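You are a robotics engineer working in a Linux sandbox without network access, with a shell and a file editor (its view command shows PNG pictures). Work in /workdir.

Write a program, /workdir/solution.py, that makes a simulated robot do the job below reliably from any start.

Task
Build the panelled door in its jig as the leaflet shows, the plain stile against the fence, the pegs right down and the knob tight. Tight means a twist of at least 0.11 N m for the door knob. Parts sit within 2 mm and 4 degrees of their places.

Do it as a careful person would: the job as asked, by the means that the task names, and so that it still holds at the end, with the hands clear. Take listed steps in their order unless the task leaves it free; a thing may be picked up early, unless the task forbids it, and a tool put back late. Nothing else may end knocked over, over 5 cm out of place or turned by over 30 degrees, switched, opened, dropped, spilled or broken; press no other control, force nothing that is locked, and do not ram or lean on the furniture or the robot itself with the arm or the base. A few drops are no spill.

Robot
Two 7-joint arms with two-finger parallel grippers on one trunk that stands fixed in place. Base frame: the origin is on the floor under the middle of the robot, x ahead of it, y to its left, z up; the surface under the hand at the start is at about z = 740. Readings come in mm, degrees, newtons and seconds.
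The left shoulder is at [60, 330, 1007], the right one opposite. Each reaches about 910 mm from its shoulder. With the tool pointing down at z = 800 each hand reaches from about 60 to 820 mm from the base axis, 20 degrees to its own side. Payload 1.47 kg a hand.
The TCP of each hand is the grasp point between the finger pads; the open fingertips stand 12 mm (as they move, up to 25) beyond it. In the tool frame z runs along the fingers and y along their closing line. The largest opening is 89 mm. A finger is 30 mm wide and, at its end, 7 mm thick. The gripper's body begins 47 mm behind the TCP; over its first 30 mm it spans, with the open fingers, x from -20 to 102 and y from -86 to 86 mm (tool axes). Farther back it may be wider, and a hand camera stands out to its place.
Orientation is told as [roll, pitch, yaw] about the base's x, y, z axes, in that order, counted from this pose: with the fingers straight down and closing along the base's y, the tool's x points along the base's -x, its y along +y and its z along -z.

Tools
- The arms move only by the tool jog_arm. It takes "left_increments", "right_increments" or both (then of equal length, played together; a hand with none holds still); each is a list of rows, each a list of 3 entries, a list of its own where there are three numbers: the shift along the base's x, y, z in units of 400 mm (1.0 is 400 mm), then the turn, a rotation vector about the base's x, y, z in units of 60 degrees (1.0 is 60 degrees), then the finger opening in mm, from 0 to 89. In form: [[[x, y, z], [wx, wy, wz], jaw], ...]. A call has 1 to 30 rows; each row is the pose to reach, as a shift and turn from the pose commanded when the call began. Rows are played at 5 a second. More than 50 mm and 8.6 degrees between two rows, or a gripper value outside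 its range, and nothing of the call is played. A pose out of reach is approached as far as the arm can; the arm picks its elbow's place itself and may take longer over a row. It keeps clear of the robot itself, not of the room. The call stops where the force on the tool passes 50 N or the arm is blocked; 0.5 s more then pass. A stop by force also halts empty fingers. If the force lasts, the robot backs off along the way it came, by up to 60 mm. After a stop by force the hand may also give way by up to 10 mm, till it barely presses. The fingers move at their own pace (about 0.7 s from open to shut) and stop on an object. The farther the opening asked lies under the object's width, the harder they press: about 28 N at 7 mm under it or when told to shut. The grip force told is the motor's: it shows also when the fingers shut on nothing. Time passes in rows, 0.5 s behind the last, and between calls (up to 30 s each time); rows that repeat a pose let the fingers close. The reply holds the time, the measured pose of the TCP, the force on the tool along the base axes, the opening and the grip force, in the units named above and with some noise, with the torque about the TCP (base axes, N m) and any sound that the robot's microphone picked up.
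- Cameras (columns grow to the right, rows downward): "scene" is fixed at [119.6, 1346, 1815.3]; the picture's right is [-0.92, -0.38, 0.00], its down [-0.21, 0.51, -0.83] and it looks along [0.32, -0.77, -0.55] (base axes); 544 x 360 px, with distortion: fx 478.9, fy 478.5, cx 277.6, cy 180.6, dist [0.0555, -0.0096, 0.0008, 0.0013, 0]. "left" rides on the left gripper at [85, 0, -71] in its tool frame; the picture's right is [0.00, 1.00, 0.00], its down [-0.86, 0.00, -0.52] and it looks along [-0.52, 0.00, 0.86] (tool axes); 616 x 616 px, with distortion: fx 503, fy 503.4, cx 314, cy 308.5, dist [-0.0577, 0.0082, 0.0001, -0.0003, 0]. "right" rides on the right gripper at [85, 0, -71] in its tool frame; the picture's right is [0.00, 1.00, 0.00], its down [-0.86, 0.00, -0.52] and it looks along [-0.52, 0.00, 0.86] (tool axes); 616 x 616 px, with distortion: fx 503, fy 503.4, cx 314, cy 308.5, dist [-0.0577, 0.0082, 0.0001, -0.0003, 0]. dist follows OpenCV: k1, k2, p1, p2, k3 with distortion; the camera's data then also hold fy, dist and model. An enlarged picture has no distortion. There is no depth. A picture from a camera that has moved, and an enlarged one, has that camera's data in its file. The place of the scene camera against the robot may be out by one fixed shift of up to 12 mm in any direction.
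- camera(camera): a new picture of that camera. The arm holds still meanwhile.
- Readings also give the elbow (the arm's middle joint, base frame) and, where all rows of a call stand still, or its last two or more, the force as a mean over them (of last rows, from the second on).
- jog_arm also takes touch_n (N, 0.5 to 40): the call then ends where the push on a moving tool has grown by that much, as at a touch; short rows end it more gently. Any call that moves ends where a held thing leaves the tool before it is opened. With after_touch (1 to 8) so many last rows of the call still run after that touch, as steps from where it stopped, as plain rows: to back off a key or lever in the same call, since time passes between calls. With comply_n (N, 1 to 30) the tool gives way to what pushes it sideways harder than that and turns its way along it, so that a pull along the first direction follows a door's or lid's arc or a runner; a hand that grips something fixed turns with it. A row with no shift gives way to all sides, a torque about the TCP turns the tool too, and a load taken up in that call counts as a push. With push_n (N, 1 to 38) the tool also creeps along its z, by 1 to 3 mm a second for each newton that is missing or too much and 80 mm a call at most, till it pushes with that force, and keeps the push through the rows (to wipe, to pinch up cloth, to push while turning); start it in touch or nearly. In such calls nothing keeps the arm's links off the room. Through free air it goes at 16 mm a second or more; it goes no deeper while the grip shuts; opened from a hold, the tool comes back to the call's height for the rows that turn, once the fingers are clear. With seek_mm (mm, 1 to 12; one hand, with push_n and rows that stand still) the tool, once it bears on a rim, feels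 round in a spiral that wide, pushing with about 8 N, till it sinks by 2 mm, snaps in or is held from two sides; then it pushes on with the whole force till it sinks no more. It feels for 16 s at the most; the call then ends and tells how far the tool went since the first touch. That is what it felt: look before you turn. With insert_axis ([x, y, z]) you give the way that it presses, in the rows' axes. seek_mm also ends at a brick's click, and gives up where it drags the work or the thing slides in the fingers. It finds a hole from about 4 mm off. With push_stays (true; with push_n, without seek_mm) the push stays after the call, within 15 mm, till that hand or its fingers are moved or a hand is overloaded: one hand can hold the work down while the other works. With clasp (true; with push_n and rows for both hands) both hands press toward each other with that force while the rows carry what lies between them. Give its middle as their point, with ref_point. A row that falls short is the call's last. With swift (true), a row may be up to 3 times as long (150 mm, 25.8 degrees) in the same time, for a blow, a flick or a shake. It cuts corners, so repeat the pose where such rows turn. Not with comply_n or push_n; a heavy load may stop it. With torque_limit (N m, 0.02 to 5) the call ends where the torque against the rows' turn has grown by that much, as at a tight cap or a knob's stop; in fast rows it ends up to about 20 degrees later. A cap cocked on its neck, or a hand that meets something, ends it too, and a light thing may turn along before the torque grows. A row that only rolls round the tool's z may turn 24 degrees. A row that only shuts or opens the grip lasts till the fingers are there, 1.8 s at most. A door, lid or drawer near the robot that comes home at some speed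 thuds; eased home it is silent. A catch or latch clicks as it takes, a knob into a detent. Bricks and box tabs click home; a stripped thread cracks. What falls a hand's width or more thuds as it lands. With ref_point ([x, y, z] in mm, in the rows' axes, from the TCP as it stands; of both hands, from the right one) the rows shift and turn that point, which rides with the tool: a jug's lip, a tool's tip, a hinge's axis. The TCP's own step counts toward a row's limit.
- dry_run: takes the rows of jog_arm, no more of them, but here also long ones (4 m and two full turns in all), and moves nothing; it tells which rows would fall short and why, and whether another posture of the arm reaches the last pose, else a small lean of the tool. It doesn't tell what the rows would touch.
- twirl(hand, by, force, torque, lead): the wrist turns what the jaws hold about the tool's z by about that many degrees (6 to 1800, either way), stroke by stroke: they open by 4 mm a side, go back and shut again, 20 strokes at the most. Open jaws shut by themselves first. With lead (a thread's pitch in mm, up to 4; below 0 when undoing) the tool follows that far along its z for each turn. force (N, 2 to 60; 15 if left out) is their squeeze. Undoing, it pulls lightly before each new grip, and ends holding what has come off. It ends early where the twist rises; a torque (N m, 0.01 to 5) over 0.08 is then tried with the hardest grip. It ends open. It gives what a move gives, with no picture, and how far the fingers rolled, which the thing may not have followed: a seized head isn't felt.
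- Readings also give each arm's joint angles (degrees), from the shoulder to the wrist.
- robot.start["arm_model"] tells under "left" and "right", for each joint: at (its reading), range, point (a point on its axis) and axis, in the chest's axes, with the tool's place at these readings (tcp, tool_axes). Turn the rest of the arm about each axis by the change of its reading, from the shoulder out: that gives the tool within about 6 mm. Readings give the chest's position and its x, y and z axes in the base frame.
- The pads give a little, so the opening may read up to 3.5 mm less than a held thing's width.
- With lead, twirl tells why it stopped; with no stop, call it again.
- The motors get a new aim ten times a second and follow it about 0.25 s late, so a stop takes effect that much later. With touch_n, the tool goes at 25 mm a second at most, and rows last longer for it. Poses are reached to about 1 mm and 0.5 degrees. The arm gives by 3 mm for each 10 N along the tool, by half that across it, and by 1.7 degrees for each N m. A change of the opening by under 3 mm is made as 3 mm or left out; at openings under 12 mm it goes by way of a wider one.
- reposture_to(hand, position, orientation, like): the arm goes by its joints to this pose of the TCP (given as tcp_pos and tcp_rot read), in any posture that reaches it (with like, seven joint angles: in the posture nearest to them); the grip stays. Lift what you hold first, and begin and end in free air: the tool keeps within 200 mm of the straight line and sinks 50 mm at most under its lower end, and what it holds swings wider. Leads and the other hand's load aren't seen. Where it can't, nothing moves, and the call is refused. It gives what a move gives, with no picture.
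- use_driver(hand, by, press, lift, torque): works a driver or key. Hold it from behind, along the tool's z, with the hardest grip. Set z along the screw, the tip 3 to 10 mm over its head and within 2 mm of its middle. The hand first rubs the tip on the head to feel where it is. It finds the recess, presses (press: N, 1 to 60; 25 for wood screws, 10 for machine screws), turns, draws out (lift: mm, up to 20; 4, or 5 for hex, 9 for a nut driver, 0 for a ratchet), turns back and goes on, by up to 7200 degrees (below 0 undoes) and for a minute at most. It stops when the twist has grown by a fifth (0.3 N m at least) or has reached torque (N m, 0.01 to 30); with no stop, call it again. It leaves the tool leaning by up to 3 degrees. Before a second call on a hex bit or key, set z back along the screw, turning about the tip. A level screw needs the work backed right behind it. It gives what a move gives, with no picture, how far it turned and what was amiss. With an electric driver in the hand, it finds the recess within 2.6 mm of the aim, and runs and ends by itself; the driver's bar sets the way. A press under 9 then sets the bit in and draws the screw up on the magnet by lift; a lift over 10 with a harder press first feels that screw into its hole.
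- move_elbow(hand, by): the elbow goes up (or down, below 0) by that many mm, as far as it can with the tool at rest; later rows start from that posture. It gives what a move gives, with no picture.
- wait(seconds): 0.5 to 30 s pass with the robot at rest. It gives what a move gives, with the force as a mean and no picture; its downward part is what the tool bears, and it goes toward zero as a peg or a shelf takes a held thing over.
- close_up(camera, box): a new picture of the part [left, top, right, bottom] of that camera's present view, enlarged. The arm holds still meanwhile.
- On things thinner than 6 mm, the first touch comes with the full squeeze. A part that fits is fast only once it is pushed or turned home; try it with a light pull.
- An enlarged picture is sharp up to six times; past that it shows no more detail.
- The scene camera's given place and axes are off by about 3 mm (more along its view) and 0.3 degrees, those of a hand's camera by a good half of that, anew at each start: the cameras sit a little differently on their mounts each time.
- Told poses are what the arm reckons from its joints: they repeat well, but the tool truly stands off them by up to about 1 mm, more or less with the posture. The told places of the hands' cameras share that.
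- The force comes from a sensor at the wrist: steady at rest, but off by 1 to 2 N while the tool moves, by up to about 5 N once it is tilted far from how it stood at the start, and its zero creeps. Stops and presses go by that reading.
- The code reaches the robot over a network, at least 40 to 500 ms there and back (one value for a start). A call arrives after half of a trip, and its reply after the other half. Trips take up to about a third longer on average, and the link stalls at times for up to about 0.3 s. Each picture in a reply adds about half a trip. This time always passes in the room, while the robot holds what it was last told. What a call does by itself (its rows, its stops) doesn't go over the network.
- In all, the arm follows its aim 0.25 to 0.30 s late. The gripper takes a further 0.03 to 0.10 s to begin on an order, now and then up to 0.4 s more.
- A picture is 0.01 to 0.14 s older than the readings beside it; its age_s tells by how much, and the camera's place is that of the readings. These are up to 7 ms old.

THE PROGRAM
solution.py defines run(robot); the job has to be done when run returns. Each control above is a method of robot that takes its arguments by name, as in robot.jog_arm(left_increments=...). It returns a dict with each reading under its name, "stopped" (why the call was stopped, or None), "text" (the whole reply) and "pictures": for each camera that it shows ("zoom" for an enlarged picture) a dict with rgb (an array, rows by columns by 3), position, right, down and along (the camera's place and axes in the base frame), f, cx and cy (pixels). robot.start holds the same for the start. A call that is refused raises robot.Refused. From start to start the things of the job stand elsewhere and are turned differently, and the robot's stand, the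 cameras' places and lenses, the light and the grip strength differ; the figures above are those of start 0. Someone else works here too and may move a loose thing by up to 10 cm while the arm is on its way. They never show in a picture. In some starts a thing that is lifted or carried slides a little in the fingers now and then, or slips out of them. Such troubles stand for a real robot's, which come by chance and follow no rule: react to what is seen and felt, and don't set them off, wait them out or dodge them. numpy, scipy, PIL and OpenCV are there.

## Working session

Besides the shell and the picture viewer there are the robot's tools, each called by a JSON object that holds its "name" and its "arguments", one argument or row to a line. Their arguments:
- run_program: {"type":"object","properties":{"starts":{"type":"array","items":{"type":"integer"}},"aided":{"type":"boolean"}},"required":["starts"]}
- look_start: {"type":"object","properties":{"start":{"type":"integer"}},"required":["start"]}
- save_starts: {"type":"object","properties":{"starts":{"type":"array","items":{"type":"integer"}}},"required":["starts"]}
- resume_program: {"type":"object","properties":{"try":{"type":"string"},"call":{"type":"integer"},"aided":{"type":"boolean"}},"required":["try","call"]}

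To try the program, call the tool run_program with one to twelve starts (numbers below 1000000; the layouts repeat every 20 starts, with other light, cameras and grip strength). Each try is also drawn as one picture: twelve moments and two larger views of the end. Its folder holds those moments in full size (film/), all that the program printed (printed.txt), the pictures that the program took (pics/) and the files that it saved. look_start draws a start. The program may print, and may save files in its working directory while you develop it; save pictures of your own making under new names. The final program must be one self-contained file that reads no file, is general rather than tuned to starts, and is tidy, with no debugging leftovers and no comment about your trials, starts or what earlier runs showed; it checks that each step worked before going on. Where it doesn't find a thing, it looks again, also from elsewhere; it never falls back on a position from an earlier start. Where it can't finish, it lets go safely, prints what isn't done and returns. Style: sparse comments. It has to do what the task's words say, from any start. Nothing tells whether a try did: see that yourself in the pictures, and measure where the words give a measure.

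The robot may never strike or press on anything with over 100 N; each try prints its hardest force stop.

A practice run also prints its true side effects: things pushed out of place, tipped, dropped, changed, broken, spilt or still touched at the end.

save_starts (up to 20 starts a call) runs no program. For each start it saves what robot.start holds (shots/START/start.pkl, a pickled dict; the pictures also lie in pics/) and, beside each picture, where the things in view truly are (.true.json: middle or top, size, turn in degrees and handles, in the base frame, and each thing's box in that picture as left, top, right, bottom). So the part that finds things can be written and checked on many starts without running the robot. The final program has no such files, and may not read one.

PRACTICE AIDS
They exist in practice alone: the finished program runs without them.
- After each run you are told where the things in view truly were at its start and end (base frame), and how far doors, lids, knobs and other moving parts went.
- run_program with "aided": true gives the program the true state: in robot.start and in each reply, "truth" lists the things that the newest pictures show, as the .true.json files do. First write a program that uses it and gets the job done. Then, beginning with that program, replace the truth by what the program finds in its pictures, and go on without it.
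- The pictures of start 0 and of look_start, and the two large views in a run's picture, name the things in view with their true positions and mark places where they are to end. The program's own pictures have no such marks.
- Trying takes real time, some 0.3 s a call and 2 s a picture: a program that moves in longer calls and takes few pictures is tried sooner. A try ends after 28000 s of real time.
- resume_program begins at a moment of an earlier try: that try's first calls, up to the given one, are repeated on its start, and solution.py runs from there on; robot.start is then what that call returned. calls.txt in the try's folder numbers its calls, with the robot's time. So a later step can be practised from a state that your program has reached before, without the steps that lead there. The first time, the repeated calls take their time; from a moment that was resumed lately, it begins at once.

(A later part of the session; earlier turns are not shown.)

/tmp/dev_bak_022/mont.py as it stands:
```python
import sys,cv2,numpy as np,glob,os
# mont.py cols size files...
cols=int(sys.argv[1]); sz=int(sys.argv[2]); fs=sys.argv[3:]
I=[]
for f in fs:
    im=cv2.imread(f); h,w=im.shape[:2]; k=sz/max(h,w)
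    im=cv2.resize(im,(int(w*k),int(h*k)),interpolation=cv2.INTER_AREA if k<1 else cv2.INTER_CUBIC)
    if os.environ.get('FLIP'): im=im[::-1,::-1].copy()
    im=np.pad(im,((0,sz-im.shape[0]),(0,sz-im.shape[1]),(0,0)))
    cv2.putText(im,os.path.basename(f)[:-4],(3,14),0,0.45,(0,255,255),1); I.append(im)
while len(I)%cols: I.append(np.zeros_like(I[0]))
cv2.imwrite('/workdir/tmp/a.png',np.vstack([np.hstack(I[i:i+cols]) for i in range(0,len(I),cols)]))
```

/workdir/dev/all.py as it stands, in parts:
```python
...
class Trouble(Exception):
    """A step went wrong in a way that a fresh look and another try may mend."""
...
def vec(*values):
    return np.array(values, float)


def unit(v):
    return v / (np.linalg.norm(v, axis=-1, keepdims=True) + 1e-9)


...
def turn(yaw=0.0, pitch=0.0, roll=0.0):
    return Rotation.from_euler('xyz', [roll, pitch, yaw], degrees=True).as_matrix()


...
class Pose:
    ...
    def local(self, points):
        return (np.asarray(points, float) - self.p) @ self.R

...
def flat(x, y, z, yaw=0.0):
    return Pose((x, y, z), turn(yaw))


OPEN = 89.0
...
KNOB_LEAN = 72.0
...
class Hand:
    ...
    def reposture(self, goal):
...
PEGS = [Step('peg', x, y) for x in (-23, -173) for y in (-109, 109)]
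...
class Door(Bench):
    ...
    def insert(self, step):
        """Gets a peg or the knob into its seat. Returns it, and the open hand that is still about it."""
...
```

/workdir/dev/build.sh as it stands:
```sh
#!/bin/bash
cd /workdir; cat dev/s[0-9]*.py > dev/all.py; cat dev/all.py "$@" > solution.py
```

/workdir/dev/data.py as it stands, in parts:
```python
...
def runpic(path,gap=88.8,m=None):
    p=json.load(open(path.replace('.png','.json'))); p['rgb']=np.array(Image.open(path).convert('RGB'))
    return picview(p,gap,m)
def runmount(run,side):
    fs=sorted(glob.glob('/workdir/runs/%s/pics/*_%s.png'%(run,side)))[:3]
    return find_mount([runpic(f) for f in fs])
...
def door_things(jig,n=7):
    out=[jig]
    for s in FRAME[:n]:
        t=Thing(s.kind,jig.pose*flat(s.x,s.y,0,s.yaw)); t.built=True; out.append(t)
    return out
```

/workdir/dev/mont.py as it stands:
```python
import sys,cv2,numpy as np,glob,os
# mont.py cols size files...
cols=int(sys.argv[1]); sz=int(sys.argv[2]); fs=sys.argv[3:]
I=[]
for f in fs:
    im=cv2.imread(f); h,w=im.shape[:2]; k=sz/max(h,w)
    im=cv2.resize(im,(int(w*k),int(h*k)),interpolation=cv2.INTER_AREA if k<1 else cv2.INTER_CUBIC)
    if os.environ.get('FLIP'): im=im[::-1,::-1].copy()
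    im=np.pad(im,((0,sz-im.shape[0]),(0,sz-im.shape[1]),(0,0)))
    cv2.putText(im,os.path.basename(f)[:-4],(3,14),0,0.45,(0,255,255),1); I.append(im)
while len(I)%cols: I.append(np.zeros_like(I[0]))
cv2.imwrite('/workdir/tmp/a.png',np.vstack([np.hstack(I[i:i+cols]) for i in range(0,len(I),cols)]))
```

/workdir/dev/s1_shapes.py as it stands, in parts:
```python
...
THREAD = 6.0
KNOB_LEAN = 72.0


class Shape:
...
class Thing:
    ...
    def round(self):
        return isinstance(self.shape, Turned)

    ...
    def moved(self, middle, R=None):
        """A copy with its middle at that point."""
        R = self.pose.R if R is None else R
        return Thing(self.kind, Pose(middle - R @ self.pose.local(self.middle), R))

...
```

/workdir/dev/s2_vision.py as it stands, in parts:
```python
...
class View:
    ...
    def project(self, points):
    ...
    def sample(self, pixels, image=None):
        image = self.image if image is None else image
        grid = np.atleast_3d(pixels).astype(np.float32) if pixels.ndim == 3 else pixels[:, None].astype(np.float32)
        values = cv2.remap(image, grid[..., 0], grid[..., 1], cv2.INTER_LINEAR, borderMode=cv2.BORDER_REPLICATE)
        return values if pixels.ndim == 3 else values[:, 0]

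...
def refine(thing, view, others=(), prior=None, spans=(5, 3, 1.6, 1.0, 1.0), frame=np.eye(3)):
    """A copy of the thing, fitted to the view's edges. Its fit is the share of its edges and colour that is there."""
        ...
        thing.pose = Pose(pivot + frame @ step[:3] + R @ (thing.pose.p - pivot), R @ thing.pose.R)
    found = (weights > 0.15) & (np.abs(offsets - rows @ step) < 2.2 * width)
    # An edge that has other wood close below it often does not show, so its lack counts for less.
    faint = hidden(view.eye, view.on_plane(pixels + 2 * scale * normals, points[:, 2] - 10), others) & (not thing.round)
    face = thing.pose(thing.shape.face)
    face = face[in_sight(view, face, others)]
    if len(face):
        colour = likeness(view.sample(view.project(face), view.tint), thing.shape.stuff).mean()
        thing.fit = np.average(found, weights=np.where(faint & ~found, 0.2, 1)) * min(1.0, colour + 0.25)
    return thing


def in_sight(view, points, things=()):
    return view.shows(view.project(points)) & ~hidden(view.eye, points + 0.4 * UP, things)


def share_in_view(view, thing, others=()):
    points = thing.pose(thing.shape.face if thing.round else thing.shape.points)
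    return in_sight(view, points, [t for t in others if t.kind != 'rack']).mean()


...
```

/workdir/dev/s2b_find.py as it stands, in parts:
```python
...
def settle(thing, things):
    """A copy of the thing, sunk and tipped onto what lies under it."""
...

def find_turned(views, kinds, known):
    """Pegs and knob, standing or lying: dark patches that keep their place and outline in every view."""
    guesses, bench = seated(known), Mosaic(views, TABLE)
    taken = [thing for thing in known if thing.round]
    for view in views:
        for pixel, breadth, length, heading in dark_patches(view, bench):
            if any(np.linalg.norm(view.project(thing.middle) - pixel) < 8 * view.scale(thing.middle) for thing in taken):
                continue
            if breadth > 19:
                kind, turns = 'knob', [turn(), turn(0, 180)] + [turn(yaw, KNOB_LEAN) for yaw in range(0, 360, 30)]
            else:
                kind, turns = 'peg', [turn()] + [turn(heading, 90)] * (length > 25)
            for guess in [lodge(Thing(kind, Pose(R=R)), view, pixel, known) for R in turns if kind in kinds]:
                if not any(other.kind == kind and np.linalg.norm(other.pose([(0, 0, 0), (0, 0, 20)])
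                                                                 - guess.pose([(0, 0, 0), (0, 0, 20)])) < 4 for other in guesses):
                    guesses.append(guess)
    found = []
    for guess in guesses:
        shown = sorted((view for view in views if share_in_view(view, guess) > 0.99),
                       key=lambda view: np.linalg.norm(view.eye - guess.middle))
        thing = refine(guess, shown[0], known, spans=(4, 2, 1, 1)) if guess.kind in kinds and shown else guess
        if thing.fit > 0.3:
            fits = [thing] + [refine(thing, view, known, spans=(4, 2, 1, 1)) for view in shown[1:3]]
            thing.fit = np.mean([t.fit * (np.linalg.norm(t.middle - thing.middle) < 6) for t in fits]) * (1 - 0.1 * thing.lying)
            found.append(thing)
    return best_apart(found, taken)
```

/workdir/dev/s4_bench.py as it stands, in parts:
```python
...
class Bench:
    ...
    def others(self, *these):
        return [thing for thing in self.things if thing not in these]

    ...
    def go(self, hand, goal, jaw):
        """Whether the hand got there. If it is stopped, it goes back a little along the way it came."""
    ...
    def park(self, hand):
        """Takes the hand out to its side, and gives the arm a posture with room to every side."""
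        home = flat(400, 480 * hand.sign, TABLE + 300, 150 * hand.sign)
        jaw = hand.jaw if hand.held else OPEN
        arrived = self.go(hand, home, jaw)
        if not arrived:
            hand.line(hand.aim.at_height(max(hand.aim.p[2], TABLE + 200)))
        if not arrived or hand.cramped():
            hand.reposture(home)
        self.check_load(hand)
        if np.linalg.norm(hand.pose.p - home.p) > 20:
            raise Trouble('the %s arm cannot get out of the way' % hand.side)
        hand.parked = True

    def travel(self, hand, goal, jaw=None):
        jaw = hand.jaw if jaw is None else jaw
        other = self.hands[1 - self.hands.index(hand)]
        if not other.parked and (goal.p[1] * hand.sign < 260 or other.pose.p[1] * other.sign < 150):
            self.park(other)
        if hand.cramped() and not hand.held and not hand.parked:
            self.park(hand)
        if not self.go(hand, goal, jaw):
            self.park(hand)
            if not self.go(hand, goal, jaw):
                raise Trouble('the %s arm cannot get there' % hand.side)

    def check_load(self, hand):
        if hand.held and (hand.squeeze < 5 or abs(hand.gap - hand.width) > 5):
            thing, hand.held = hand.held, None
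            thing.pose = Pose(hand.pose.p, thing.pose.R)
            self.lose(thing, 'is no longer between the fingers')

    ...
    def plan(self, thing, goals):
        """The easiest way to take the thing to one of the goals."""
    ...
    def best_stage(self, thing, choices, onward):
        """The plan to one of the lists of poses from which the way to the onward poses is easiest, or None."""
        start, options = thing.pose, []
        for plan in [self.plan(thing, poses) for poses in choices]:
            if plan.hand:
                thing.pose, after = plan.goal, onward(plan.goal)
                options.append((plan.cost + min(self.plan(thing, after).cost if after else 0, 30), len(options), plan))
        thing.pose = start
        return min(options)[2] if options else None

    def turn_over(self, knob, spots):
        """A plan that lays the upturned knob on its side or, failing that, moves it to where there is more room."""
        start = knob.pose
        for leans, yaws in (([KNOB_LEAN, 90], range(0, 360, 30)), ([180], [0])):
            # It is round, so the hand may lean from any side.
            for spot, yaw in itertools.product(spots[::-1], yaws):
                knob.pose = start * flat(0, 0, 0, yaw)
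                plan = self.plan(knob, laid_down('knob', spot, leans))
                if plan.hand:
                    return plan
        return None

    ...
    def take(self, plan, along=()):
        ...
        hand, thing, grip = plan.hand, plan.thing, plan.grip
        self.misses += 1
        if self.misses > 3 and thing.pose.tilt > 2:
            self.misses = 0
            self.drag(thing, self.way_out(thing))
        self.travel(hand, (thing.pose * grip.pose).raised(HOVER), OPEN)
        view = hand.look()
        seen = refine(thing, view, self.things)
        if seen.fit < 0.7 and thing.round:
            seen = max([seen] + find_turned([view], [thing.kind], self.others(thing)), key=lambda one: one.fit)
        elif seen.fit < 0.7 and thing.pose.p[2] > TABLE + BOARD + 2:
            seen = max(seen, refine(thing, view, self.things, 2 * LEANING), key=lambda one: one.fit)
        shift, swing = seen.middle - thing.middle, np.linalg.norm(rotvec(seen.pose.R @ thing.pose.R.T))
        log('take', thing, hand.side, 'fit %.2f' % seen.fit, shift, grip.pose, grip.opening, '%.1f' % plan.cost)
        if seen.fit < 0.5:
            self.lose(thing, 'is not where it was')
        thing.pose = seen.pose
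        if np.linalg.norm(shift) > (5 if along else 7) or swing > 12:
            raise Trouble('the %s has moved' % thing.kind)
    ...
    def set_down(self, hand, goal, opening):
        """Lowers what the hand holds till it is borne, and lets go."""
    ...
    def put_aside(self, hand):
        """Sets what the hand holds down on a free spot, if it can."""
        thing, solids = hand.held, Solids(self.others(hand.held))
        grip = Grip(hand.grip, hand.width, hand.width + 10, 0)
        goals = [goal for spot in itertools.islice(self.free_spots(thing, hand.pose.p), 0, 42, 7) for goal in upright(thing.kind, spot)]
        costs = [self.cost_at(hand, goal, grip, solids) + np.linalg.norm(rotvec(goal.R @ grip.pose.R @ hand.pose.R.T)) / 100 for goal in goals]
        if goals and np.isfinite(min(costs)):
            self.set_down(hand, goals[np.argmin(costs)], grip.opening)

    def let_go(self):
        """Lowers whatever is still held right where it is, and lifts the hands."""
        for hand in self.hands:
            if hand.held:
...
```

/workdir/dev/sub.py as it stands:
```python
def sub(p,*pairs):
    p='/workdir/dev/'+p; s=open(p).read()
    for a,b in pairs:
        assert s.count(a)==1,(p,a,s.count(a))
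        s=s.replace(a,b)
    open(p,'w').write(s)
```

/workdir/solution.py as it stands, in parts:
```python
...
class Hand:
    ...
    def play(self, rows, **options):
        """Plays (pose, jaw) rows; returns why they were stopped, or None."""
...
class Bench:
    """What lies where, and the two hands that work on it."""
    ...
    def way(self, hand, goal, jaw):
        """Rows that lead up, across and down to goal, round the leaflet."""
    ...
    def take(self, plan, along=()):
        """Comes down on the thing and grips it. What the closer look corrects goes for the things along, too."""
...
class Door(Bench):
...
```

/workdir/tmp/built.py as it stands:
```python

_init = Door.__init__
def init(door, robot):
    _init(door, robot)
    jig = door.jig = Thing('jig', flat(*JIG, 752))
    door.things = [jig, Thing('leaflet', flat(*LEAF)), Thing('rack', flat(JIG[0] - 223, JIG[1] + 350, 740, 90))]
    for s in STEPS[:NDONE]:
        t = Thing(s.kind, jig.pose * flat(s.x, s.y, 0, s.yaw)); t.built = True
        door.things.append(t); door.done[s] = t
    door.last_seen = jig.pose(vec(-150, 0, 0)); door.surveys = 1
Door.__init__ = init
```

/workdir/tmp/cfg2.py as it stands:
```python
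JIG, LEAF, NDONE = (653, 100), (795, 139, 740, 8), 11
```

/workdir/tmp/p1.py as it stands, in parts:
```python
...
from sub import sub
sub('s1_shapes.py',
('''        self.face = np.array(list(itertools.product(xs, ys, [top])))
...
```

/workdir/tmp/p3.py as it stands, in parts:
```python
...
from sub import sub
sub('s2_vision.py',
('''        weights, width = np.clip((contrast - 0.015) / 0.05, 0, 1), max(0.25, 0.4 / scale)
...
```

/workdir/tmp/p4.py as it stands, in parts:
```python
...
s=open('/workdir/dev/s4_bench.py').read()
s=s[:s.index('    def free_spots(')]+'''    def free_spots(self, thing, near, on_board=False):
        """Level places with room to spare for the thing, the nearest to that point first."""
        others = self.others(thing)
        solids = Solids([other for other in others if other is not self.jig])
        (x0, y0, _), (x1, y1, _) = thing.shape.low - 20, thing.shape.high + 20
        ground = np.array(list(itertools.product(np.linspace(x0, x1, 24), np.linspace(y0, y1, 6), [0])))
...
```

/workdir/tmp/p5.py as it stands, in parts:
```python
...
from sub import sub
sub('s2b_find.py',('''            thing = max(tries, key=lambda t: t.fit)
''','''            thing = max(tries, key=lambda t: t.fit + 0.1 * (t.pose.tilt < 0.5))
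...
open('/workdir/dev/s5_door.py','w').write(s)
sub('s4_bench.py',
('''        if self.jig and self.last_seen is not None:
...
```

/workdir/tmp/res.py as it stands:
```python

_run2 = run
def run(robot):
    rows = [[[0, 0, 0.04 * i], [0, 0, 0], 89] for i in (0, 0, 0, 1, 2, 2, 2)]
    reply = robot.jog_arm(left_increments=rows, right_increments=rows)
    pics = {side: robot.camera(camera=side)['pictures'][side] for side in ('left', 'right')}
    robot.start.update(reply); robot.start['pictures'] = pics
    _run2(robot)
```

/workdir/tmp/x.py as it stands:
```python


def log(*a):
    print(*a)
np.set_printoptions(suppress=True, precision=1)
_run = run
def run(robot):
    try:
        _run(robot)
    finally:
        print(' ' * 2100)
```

```bash
cd /workdir && grep -v "^reposture\|^ *$\|^   built" runs/036_start112/printed.txt | cut -c1-135 | sed -n 17,24p; P=runs/036_start112/pics; python dev/mont.py 3 400 $P/392_left.png $P/401_left.png $P/404_left.png $P/406_left.png $P/408_left.png $P/460_left.png; sed -n '333,420p' runs/036_start112/calls.txt | cut -c1-22 | sed 's/ s / /; s/jog_arm//' | tr '\n' ';' | cut -c1-1300
```

```text
take knob (420.9, 312.5, 749.5 | yaw 144.1, tilt 72.0) left fit 1.00 [-0.1 -1.1  0. ] (-14.1, 0.0, 34.3 | yaw -0.0, tilt 27.0) 42 4.5
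SHORT left [-2.7 18.6  0.3] [-1.8  1.7  4.3] [57.6, 74.9, -30.4, 23.6, -167.2, -85.6, 94.2] 
go left fell short (461.3, -144.5, 785.4 | yaw 30.1, tilt 27.0) [57.6, 74.9, -30.4, 23.6, -167.2, -85.6, 94.2]
go left None (400.0, 480.0, 1040.0 | yaw 150.0, tilt 0.0) [34.3, 21.8, -77.0, 95.5, -158.4, -80.1, 104.2]
The left arm keeps its posture: it found no way there; nothing moved
SHORT left [-2.  18.9  5.9] [-1.   0.8  3.7] [62.3, 75.1, -48.0, 24.6, -157.4, -87.7, 90.0] 
go left fell short (461.3, -144.5, 785.4 | yaw 30.1, tilt 27.0) [62.3, 75.1, -48.0, 24.6, -157.4, -87.7, 90.0]
Trying again: the left arm cannot get there.
333 746.1 ;334 746.3 camera;335 746.6 camera;336 748.2 ;337 749.4 ;338 749.6 camera;339 751.8 ;340 752.0 camera;341 767.2 ;342 769.2 ;343 769.5 camera;344 771.1 ;345 773.7 ;346 775.4 ;347 778.8 ;348 779.8 ;349 784.1 ;350 788.6 ;351 788.8 camera;352 793.4 ;353 797.8 ;354 798.0 camera;355 805.4 ;356 805.6 camera;357 814.5 ;358 814.7 camera;359 816.3 ;360 818.9 ;361 820.1 ;362 825.0 ;363 826.3 ;364 831.1 ;365 836.1 ;366 837.5 ;367 838.8 ;368 839.8 ;369 844.6 ;370 849.9 ;371 851.0 ;372 852.5 ;373 853.4 ;374 858.1 ;375 862.7 ;376 863.9 ;377 865.3 ;378 866.2 ;379 870.8 ;380 875.6 ;381 876.8 ;382 878.1 ;383 879.2 ;384 883.9 ;385 888.5 ;386 889.7 ;387 891.0 ;388 892.0 ;389 896.6 ;390 901.2 ;391 902.4 ;392 903.6 ;393 904.7 ;394 909.3 ;395 913.6 ;396 914.6 ;397 917.9 ;398 925.0 reposture_;399 928.1 ;400 928.3 camera;401 930.5 ;402 930.7 camera;403 936.7 ;404 937.0 camera;405 939.9 ;406 940.1 camera;407 942.7 ;408 942.9 camera;409 945.5 ;410 948.2 ;411 948.4 camera;412 954.0 ;413 956.1 ;414 956.4 camera;415 959.1 ;416 959.3 camera;417 961.7 ;418 961.9 camera;419 964.4 ;420 967.2 ;
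```

View /workdir/tmp/a.png

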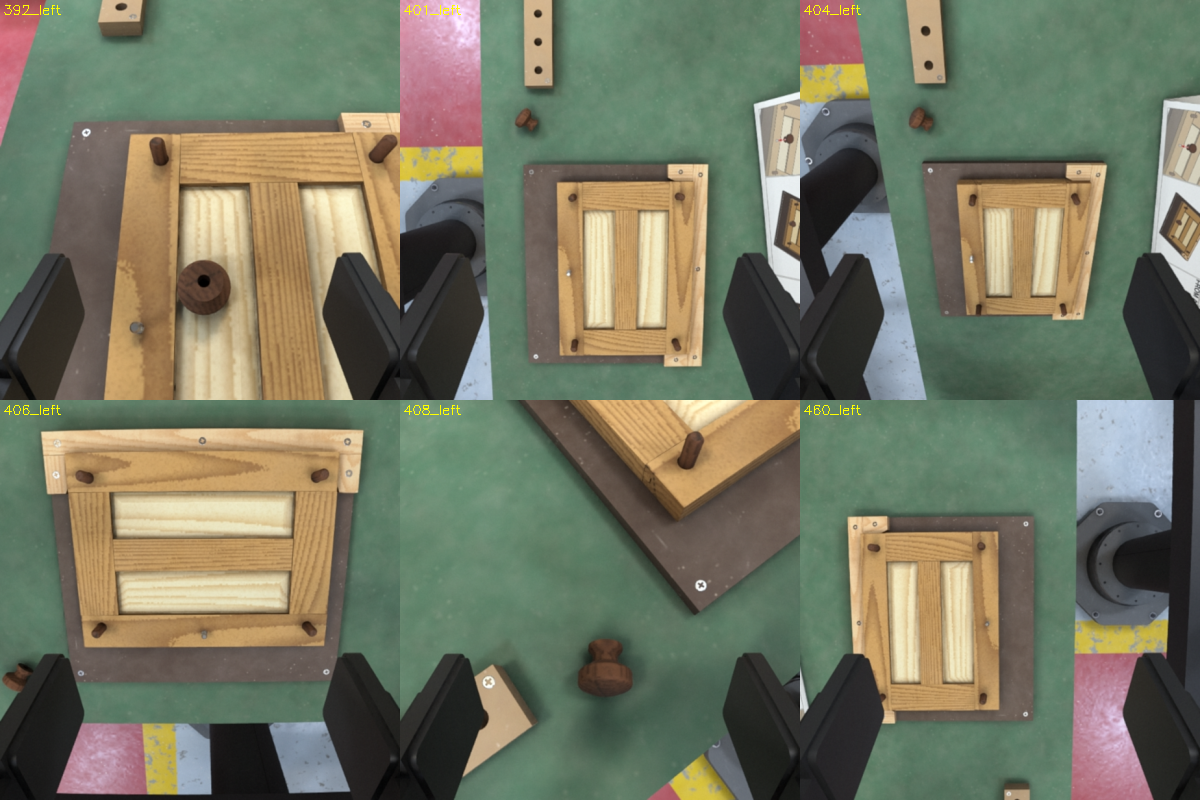

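```bash
cd /workdir && grep -v "^ *$\|^   built" runs/036_start112/printed.txt | cut -c1-150 | sed -n '/^Trying again: the left arm cannot/,$p' | grep -v "^SHORT" | awk '!s[substr($0,1,50)]++' | head -14; grep -c "cannot get there" runs/036_start112/printed.txt
```

```text
Trying again: the left arm cannot get there.
go left fell short (465.3, -108.6, 785.4 | yaw 60.1, tilt 27.0) [62.2, 75.3, -54.2, 26.6, -151.7, -90.5, 95.2]
go left None (400.0, 480.0, 1040.0 | yaw 150.0, tilt 0.0) [37.7, 28.4, -86.9, 96.7, -151.3, -82.4, 97.0]
The left arm keeps its posture: it found no way there; nothing moved
reposture left [37.7, 28.4, -86.9, 96.7, -151.3, -82.4, 97.0] [37.7, 28.4, -86.9, 96.7, -151.3, -82.4, 97.0]
go left fell short (465.3, -128.6, 785.4 | yaw 60.1, tilt 27.0) [56.5, 74.2, -44.8, 25.9, -157.9, -95.8, 112.8]
reposture left [34.8, 21.7, -77.3, 95.6, -158.5, -79.9, 104.4] [34.8, 21.7, -77.3, 95.6, -158.5, -79.9, 104.4]
reposture left [34.9, 21.8, -77.3, 95.5, -158.6, -79.8, 104.7] [34.9, 21.8, -77.3, 95.5, -158.6, -79.8, 104.7]
reposture left [33.8, 21.2, -75.8, 95.2, -159.2, -80.0, 105.2] [33.8, 21.2, -75.8, 95.2, -159.2, -80.0, 105.2]
reposture left [33.8, 20.8, -75.6, 95.4, -159.3, -79.8, 105.3] [33.8, 20.8, -75.6, 95.4, -159.3, -79.8, 105.3]
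reposture left [34.4, 21.4, -76.5, 95.4, -158.9, -79.9, 105.1] [34.4, 21.4, -76.5, 95.4, -158.9, -79.9, 105.1]
Trying again: the knob is no longer between the fingers.
reposture left [34.8, 21.8, -77.6, 95.7, -158.2, -80.0, 104.2] [-128.8, 45.0, 126.3, 123.3, -34.7, 87.7, -21.2]
go left None (450.2, 70.5, 1132.6 | yaw 90.0, tilt 26.2) [-76.3, 33.4, 119.2, 108.2, -10.4, 70.8, -45.6]
6
```

```bash
cd /workdir && grep -l "fell short\|no way" runs/02[34]*/printed.txt runs/03[25]*/printed.txt | wc -l; python - <<'EOF'
import sys
sys.path.insert(0,'dev')
from sub import sub
sub('s4_bench.py',
('''        if not self.go(hand, goal, jaw):
            self.park(hand)
            if not self.go(hand, goal, jaw):
                raise Trouble('the %s arm cannot get there' % hand.side)
''',
'''        arrived = self.go(hand, goal, jaw)
        # The parking place may be off the bench, so no load is taken there.
        if not arrived and not hand.held:
            self.park(hand)
            arrived = self.go(hand, goal, jaw)
        if not arrived:
            raise Trouble('the %s arm cannot get there' % hand.side)
'''),
('''        jaw = hand.jaw if hand.held else OPEN
        arrived = self.go(hand, home, jaw)
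''','''        arrived = self.go(hand, home, OPEN)
'''),
('''            hand.reposture(home)
        self.check_load(hand)
''','''            hand.reposture(home)
'''),
('''                options.append((plan.cost + min(self.plan(thing, after).cost if after else 0, 30), len(options), plan))
''',
'''                cost = plan.cost + np.linalg.norm(plan.goal.p - start.p) / 100
                options.append((cost + min(self.plan(thing, after).cost if after else 0, 30), len(options), plan))
'''),
("        for leans, yaws in (([KNOB_LEAN, 90], range(0, 360, 30)), ([180], [0])):\n",
 "        for leans, yaws, places in (([KNOB_LEAN, 90], range(0, 360, 30), spots), ([180], [0], spots[::-1])):\n"),
("itertools.product(spots[::-1], yaws)", "itertools.product(places, yaws)"),
('''            self.set_down(hand, goals[np.argmin(costs)], grip.opening)
''','''            try:
                self.set_down(hand, goals[np.argmin(costs)], grip.opening)
            except Trouble as why:
                print('The %s could not be put aside: %s.' % (thing.kind, why))
'''))
EOF
dev/build.sh tmp/x.py tmp/cfg2.py tmp/built.py tmp/res.py; (timeout 500 dev/py tmp/plan.py knob 0 50 > tmp/o1.txt 2>&1 &)
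```

```text
2
```

{"name": "resume_program", "arguments": {
  "try": "035_start112",
  "call": 332
}}

```text
start 112: the program ran to its end; ended at 1066 s after 80 calls; force stops 0; side effects: none; picture: runs/037_start112/film.png
truly, at the start (base frame, mm): plain stile middle [541.0, 310.0, 749.0], turned -3.0 degrees; knob stile middle [559.0, -130.0, 755.0], turned -162.0 degrees; muntin middle [639.0, -381.0, 749.0], turned 41.0 degrees; door rail middle [632.0, 380.0, 749.0], turned -87.0 degrees; door panel middle [644.0, 549.0, 748.0], turned 43.0 degrees; door rail middle [382.0, 69.0, 749.0], turned 177.0 degrees; door panel middle [597.0, -255.0, 748.0], turned -3.0 degrees; walnut peg middle [602.0, 426.0, 760.0], turned 158.0 degrees; walnut peg middle [430.0, 470.0, 764.0], turned -90.0 degrees; walnut peg middle [430.0, 430.0, 764.0], turned -90.0 degrees; walnut peg middle [430.0, 390.0, 764.0], turned -90.0 degrees; door knob middle [422.0, -255.0, 754.0], turned -119.0 degrees
truly, at the end (base frame, mm): plain stile middle [635.0, 100.0, 761.0], turned -90.0 degrees; knob stile middle [475.0, 101.0, 767.0], turned 90.0 degrees; muntin middle [556.0, 100.0, 761.0], turned 90.0 degrees; door rail middle [555.0, 211.0, 761.0], turned 90.0 degrees; door panel middle [517.0, 100.0, 760.0], turned -90.0 degrees; door rail middle [555.0, -10.0, 761.0], turned -90.0 degrees; door panel middle [595.0, 100.0, 760.0], turned 90.0 degrees; walnut peg middle [480.0, -9.0, 772.0], turned 101.0 degrees; walnut peg middle [480.0, 210.0, 772.0], turned -57.0 degrees; walnut peg middle [630.0, 209.0, 772.0], turned -121.0 degrees; walnut peg middle [630.0, -9.0, 772.0], turned -123.0 degrees; door knob middle [473.0, 101.0, 784.0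], turned 142.0 degrees; leaflet middle [870.0, 149.0, 873.0], turned -82.0 degrees
 (400.0, 480.0, 1040.0 | yaw 150.0, tilt 0.0) [-131.5, 42.8, 127.2, 123.5, -32.6, 86.1, -23.0]
go left None (533.2, 101.4, 1004.4 | yaw 180.0, tilt 16.2) [-111.9, 1.3, 140.6, 116.4, -10.9, 50.6, 34.4]
   built plain stile [ 0.1  1.5 -0. ] 0.98
   built rail [ 0.2  0.8 -0.1] 1.00
   built rail [-0.3  0.8  0. ] 1.00
   built knob stile [0.8 0.8 0. ] 0.99
square [0.8 0.8 0.  0.8]
The door is built.
```

```bash
cd /workdir && grep -v "^reposture\|^ *$\|^   built\|^go [a-z]* None\|twirl 360" runs/037_start112/printed.txt | cut -c1-135 | head -24; grep -H "fell short\|no way" runs/02[34]*/printed.txt runs/03[25]*/printed.txt | cut -c1-170; sleep 120; cat tmp/o1.txt | cut -c1-160; cat tmp/cfg.py tmp/inj.py
```

```text
found knob (509.8, 121.7, 795.0 | yaw 0.0, tilt 180.0) 0.79
pass on knob (509.8, 121.7, 795.0 | yaw 0.0, tilt 180.0)
take knob (509.8, 121.7, 795.0 | yaw -60.0, tilt 180.0) right fit 0.91 [-2.4 -0.6 -0. ] (-20.1, 0.0, -3.3 | yaw 0.0, tilt 125.0) 42 9.1
set knob stopped in r [ 0.1 -0.3 -1.1] [1.3 2.1 0.5]
pass on knob (497.6, 299.7, 755.0 | yaw -0.0, tilt 90.0)
take knob (497.6, 299.7, 755.0 | yaw -0.0, tilt 90.0) left fit 0.97 [ 0.1 -1.3 -0. ] (-25.5, -0.0, 30.1 | yaw 180.0, tilt 55.0) 42 7.1
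set knob stopped in r [ 0.5 -0.1  1. ] [-0.4 -0.6  0.4]
take knob (531.5, 299.9, 740.0 | yaw -0.0, tilt 0.0) left fit 1.00 [ 0.8  0.4 -0. ] (0.0, 0.0, 37.8 | yaw 60.0, tilt 0.0) 42 2.6
over knob stile [-0.   0.4  0. ] 0.99 held [-0.3 -0.   0.7] 0.1 0.96
  stud [-0.  -0.2 -0. ] 0.76
  feel [0. 0. 0.] [-0.3 -0.5 11.4]
  twist [ 0.3 -0.2 11.4]
  feel [1.  0.5 0. ] [ 0.9  0.3 11.1]
  twist [ 1.6  0.8 10.6]
  feel [0.  1.1 0. ] [0.1 0.8 5.8]
  twirl 311.0 the twist at the wrist rose to the torque asked for [-0.6 -0.3 37.4]
  knob 0.3
square [-0.6  0.2  0.5  0.3]
pushed knob stile left -0.5 [-0.9 -0.7  0.2]
square [0.8 0.8 0.  0.8]
The door is built.
runs/023_start14/printed.txt:The left arm keeps its posture: it found no way there; nothing moved
runs/023_start9/printed.txt:The right arm keeps its posture: it found no way there; nothing moved
0 True 12s knob (769.4, 77.1, 790.0 | yaw -174.2, tilt 161.5) [753. -50.] c72(751,150) c72(631,150) c0(631,150)
7 True 103s knob (652.5, -424.7, 767.0 | yaw -0.0, tilt 180.0) [653.  50.] c72(651,-430) c72(611,-430) c0(611,-410)
11 True 153s knob (770.0, -309.6, 767.0 | yaw -0.0, tilt 180.0) [753. 100.] c72(751,-300) c72(571,-140) c0(571,-140)
23 True 275s knob (546.1, -278.2, 767.0 | yaw -0.0, tilt 180.0) [553.   0.] c72(551,-280) c72(531,-280) c0(511,-280)
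32 True 343s knob (784.1, 486.8, 767.0 | yaw -0.0, tilt 180.0) [753.   0.] c72(751,479) c72(631,200) c0(631,220)
40 True 414s knob (768.2, -4.3, 788.0 | yaw -0.0, tilt 180.0) [753.   0.] c180(631,200) c72(631,200) c0(631,220)
knob {3: 6, 2: 29, 1: 15} 462 s

LIMIT = {'peg': 4, 'knob': 3, 'rail': 1, 'muntin': 1, 'panel': 1, 'plain stile': 1, 'knob stile': 1}
CHANCE, SEED = 0.7, 2
_lane, _adv, FLAG = Door.lane, Door.advance_part, {}
def lane(self, step):
    return _lane(self, step) + (1.3 * RNG[0].choice((1, -1)) if step.kind == 'muntin' else 0)
def adv(self, step):
    if step is KNOB_STILE and not FLAG:
        FLAG[1] = rail = RAILS[RNG[0].integers(2)]
        print('SPLAY', rail.y)
        self.drag(self.done[rail], 3.0 * np.sign(rail.y) * self.jig.pose.R[:, 1])
    if step is KNOB_STILE:
        print('tenons', ['%.1f' % self.tenon(r) for r in RAILS])
    return _adv(self, step)
Door.lane, Door.advance_part = lane, adv


def log(*a):
    print(*a)
np.set_printoptions(suppress=True, precision=1)
_run, _go = run, Bench.go
RNG, DROPS = [None], Counter()
def go(self, hand, goal, jaw):
    rng = RNG[0]
    if hand.held and np.linalg.norm(goal.p - hand.aim.p) > 60 and DROPS[hand.held.kind] < LIMIT.get(hand.held.kind, 0) and rng.random() < CHANCE:
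        DROPS[hand.held.kind] += 1
        rows = self.way(hand, goal, jaw)
        k = rng.integers(1, len(rows))
        rows = [(pose, j if i < k else hand.width + 14) for i, (pose, j) in enumerate(rows[:k + 2])]
        # keep the drop inside one call
        if len(rows) > 12:
            hand.play(rows[:-10]); rows = rows[-10:]
        hand.play(rows)
        print('INJECT', hand.held.kind, 'at', hand.pose)
        self.check_load(hand)
    return _go(self, hand, goal, jaw)
Bench.go = go
def run(robot):
    RNG[0] = np.random.default_rng(int(abs(sum(robot.start['left_joint angles'])) * 10 + robot.start['pictures']['left']['f'] * 100) + SEED)
    try:
        _run(robot)
    finally:
        print(' ' * 2100)
```

```bash
cd /workdir && for s in 110 116 119; do awk '/camera/{p=c;c=$1} /twirl/{print FILENAME,p; exit}' runs/035_start$s/calls.txt; done; cat > tmp/drops.py <<'EOF'

_go, _work = Bench.go, Door.work
RNG, N = np.random.default_rng(SEED), [0]
def go(self, hand, goal, jaw):
    if hand.held and not hand.held.lying and N[0] < COUNT and np.linalg.norm(goal.p - hand.aim.p) > 20:
        N[0] += 1; self.tries.clear()
        rows = self.way(hand, goal, jaw)
        k = rng_k = min(RNG.integers(2, len(rows) + 3), len(rows) - 1)
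        rows = [(pose, j if i < k else hand.width + 14) for i, (pose, j) in enumerate(rows[:k + 2])]
        if len(rows) > 12:
            hand.play(rows[:-10]); rows = rows[-10:]
        hand.play(rows + rows[-1:])
        print('INJECT', N[0], hand.held.kind, 'at', hand.pose.p)
        self.check_load(hand)
    return _go(self, hand, goal, jaw)
Bench.go = go
EOF
echo "JIG, LEAF, NDONE, SEED, COUNT = (753, -50), (856, 34, 740, -3), 11, 1, 8" > tmp/cfg2.py; dev/build.sh tmp/x.py tmp/cfg2.py tmp/built.py tmp/drops.py tmp/res.py; sed -i 's/door.last_seen = jig.pose(vec(-150, 0, 0))/door.last_seen = jig.pose(vec(-180, -260, 0))/' tmp/built.py solution.py; cat > dev/dd.sh <<'EOF'
#!/bin/bash
grep -v "^reposture\|^ *$\|^   built\|^go [a-z]* None\|twirl 360\|^pass on\|^over\|^  stud\|^  feel\|^  twist\|^square\|nudge\|^pushed\|^set.*stopped" /workdir/runs/$1_start*/printed.txt | grep -v "^take.*tilt 0.0) [a-z]* fit \(1\|0.[89]\)" | awk '/^INJECT/{print; skip=1; next} /^Trying again.*no longer/ && skip {skip=0; next} {print}' | sed 's/\.[0-9]\([,) ]\)/\1/g; s/ | yaw/ y/g; s/, tilt/ t/g; s/Trying again://' | cut -c1-${2:-100}
EOF
chmod +x dev/dd.sh
```

```text
runs/035_start110/calls.txt 284
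runs/035_start116/calls.txt 288
runs/035_start119/calls.txt 252
```

{"name": "resume_program", "arguments": {
  "try": "035_start110",
  "call": 284
}}

```text
start 110: the program ran to its end; ended at 1522 s after 385 calls; force stops 0; side effects: door knob on the floor; picture: runs/038_start110/film.png
truly, at the start (base frame, mm): plain stile middle [660.0, 153.0, 749.0], turned 3.0 degrees; knob stile middle [614.0, -248.0, 755.0], turned 1.0 degrees; muntin middle [595.0, -545.0, 749.0], turned 142.0 degrees; door rail middle [669.0, 230.0, 749.0], turned 93.0 degrees; door panel middle [659.0, 378.0, 748.0], turned -70.0 degrees; door rail middle [679.0, -324.0, 749.0], turned -82.0 degrees; door panel middle [695.0, -408.0, 748.0], turned -3.0 degrees; walnut peg middle [542.0, 391.0, 760.0], turned -160.0 degrees; walnut peg middle [530.0, 320.0, 764.0], turned -90.0 degrees; walnut peg middle [530.0, 280.0, 764.0], turned -90.0 degrees; walnut peg middle [516.0, 207.0, 760.0], turned 46.0 degrees; door knob middle [516.0, -324.0, 754.0], turned -70.0 degrees
truly, at the end (base frame, mm): plain stile middle [735.0, -51.0, 761.0], turned -90.0 degrees; knob stile middle [575.0, -50.0, 767.0], turned 90.0 degrees; muntin middle [655.0, -50.0, 761.0], turned -90.0 degrees; door rail middle [655.0, 60.0, 761.0], turned 90.0 degrees; door panel middle [694.0, -50.0, 760.0], turned -90.0 degrees; door rail middle [655.0, -160.0, 761.0], turned -90.0 degrees; door panel middle [616.0, -50.0, 760.0], turned 90.0 degrees; walnut peg middle [730.0, 59.0, 772.0], turned 170.0 degrees; walnut peg middle [580.0, 59.0, 772.0], turned -120.0 degrees; walnut peg middle [581.0, -159.0, 772.0], turned -120.0 degrees; walnut peg middle [730.0, -159.0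, 772.0], turned 16.0 degrees; leaflet middle [931.0, 38.0, 873.0], turned -93.0 degrees
19.9, 78.1, -93.6, 101.4, 44.8]
go right None (632.6, -50.4, 1004.4 | yaw 180.0, tilt 16.2) [-20.8, 74.1, 107.6, 83.0, -90.9, 101.9, 63.2]
   built plain stile [ 0.   0.4 -0.1] 0.91
   built rail [ 1.8  0.1 -0.3] 1.00
   built rail [-1.9  0.4 -0.2] 0.99
   built knob stile [ 0.4  0.4 -0. ] 1.00
Trying again: no knob is to be seen.
Not finished: no knob is to be seen. Not done: knob, squaring up.
```

```bash
cd /workdir && dev/dd.sh 038
```

```text
found knob (515, -323, 740 y 0 t 0) 0.99
INJECT 1 knob at [ 556 -131  842.6]
found knob (488, -191, 767 y 0 t 180) 0.74
take knob (487, -194, 767 y -120 t 180) right fit 0.97 [ 0  0 -0. ] (-20, -0, -3 y -0 t 125) 42 8.9
 the knob is no longer between the fingers.
found knob (490, -185, 740 y 0 t 0) 0.75
take knob (491, -184, 740 y 0 t 0) right fit 0.48 [-1 -3.   0.2] (0, 0, 37 y 165 t 0) 42 2.6
 the knob is not where it was.
found knob (489, -187, 740 y -0 t 0) 0.75
take knob (489, -187, 740 y -0 t 0) right fit 0.54 [ 0 -0  0.2] (0, 0, 37 y -165 t 0) 42 2.6
 the knob has moved.
 there is no way to take the knob.
take knob (477, -191, 749 y 15 t 72) right fit 0.50 [-2  0  3. ] (-20, -0, 16 y -180 t 107) 42 3.5
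 the knob has moved.
take knob (482, -187, 769 y -0 t 158) right fit 0.75 [ 0 -0 -0. ] (-16, -0, 3 y 0 t 113) 42 6.5
take knob (582, -250, 755 y 180 t 90) right fit 0.79 [11 -4 -1.3] (-16, 0, 34 y -0 t 35) 42 4.0
 the knob has moved.
take knob (594, -251, 749 y -170 t 72) right fit 0.86 [ 0.  -1  0. ] (-14, -0, 34 y 0 t 27) 42 3.0
INJECT 2 knob at [574 -77 843.2]
found knob (579, -131, 797 y 0 t 180) 0.54
take knob (576, -133, 797 y -60 t 180) right fit 0.18 [ 0 -4 -0. ] (-15, 0, -4 y -180 t 135) 42 9.0
 the knob is not where it was.
found knob (587, -150, 779 y 112 t 73) 0.49
gone knob (587, -150, 779 y 112 t 73) 0.37
found knob (576, -133, 797 y -0 t 180) 0.55
take knob (576, -133, 797 y -60 t 180) right fit 0.17 [ 0 -4 -0. ] (-15, 0, -4 y -180 t 135) 42 8.9
 the knob is not where it was.
 no knob is to be seen.
 no knob is to be seen.
found knob (579, -130, 770 y -0 t 0) 0.88
INJECT 3 knob at [571 -50 843.4]
 no knob is to be seen.
 no knob is to be seen.
 no knob is to be seen.
 no knob is to be seen.
 no knob is to be seen.
Not finished: no knob is to be seen. Not done: knob, squaring up.
```

```bash
cd /workdir && ls runs/038_start110/pics | grep png | head -40 | sed 's/.png//' | tr '\n' ' '; grep -n "^take\|^INJECT\|^found" runs/038_start110/printed.txt | wc -l
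```

```text
329_right 332_left 333_right 337_right 340_right 344_right 352_right 355_right 359_right 362_right 369_right 371_right 373_right 376_right 379_right 381_right 383_right 385_right 388_right 392_right 394_right 397_right 400_right 410_right 413_right 415_right 424_right 431_right 434_right 437_right 439_right 442_right 445_right 447_left 451_left 454_right 456_right 458_right 460_right 465_right 23
```

```bash
cd /workdir && P=runs/038_start110/pics; python dev/mont.py 4 330 $P/362_right.png $P/376_right.png $P/385_right.png $P/394_right.png $P/400_right.png $P/431_right.png $P/437_right.png $P/439_right.png
```

```text
(no output)
```

View /workdir/tmp/a.png

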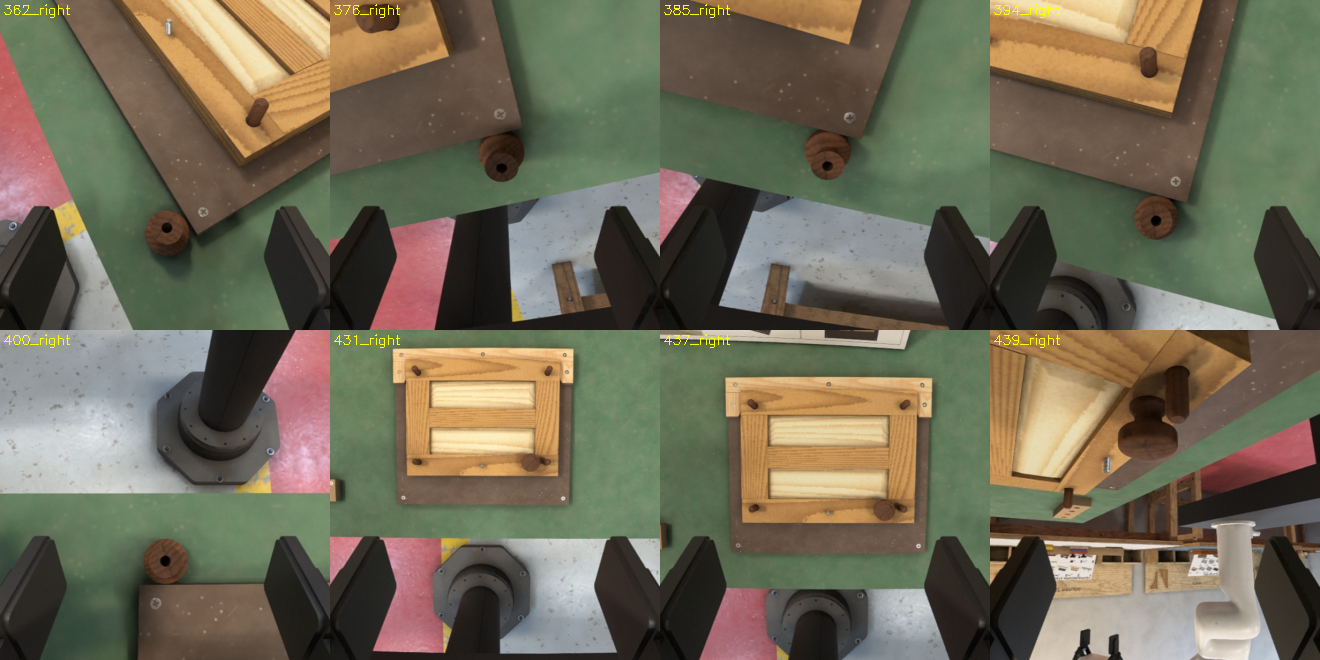

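```bash
cd /workdir && python - <<'EOF'
import sys
sys.path.insert(0,'dev')
from sub import sub
sub('s2_vision.py',
('''min(1.0, colour + 0.25)
    return thing
''','''min(1.0, colour + 0.25)
    if thing.kind == 'knob' and unit(thing.pose.local(view.eye))[2] < -0.6:
        thing.fit *= 1.25 if shows_bore(view, thing) else 0.6
    return thing


def shows_bore(view, knob):
    """Whether the dark hole shows in the middle of the knob's foot."""
    middle, rim = (view.sample(view.project(knob.pose([radius * turn(angle)[:, 0] for angle in range(0, 360, 45)]))).sum(1)
                   for radius in (1.5, 6.5))
    return middle.min() < 0.55 * np.median(rim)
'''))
sub('s2b_find.py',
('''            if breadth > 19:
                kind, turns = 'knob', [turn(), turn(0, 180)] + [turn(yaw, KNOB_LEAN) for yaw in range(0, 360, 30)]
            else:
                kind, turns = 'peg', [turn()] + [turn(heading, 90)] * (length > 25)
''','''            kind, turns = ('knob', KNOB_POSTURES) if breadth > 19 else ('peg', [turn()] + [turn(heading, 90)] * (length > 25))
'''),
('''def find_turned(''','''def find_again(view, thing, known):
    """A peg or the knob in a close view; the knob may be another way up than it seemed from afar."""
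    guesses = [settle(Thing('knob', Pose(R=R)).moved(thing.middle), known) for R in KNOB_POSTURES if thing.kind == 'knob']
    return [refine(guess, view, known) for guess in guesses] + find_turned([view], [thing.kind], known)


def find_turned('''))
sub('s1_shapes.py',
("KNOB_LEAN = 72.0\n", "KNOB_LEAN = 72.0\nKNOB_POSTURES = [turn(), turn(0, 180)] + [turn(yaw, KNOB_LEAN) for yaw in range(0, 360, 30)]\n"))
sub('s4_bench.py',
('''        if seen.fit < 0.7 and thing.round:
            seen = max([seen] + find_turned([view], [thing.kind], self.others(thing)), key=lambda one: one.fit)
''','''        if seen.fit < 0.82 and thing.round:
            seen = max([seen] + find_again(view, thing, self.others(thing)), key=lambda one: one.fit - 0.05 * (one is not seen))
'''))
EOF
dev/build.sh tmp/x.py; cat > tmp/t2.py <<'EOF'
from data import *
run='038_start110'; P='/workdir/runs/%s/pics/'%run
m=runmount('035_start110','right')
jig=Thing('jig',flat(753,-50,752,0)); known=door_things(jig)+[Thing('peg',jig.pose*flat(s.x,s.y,0)) for s in PEGS]
for t in known: t.built=True
f=lambda T:[(np.round(t.middle).astype(int).tolist(),round(t.pose.tilt),round(float(t.fit),2)) for t in sorted(T,key=lambda t:-t.fit)[:2]]
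for ks in ((352,355),(369,371),(379,381),(388,392),(431,434),(442,445)):
    print(ks,f(find_turned([runpic(P+'%d_right.png'%k,m=m) for k in ks],['knob'],known)))
for k,mid in ((362,(487,-194,753)),(376,(491,-184,753)),(385,(489,-187,753)),(394,(477,-191,753)),(400,(482,-187,755)),(439,(576,-133,783))):
    print(k,f(find_again(runpic(P+'%d_right.png'%k,m=m),Thing('knob',Pose()).moved(vec(*mid)),known)))
EOF
dev/py tmp/t2.py
```

```text
(352, 355) [([489, -193, 753], 180, 0.92)]
(369, 371) [([489, -188, 753], 180, 0.95)]
(379, 381) [([489, -187, 753], 0, 0.74)]
(388, 392) []
(431, 434) []
(442, 445) []
362 [([488, -193, 754], 180, 1.25), ([488, -193, 754], 180, 1.12)]
376 [([488, -188, 757], 159, 0.59), ([489, -187, 757], 55, 0.57)]
385 [([489, -188, 753], 180, 1.25), ([490, -188, 754], 73, 0.56)]
394 [([491, -186, 753], 0, 0.47), ([484, -193, 754], 72, 0.27)]
400 [([490, -188, 754], 180, 1.19), ([490, -187, 753], 0, 0.58)]
439 [([579, -131, 783], 0, 0.93), ([577, -129, 783], 73, 0.48)]
```

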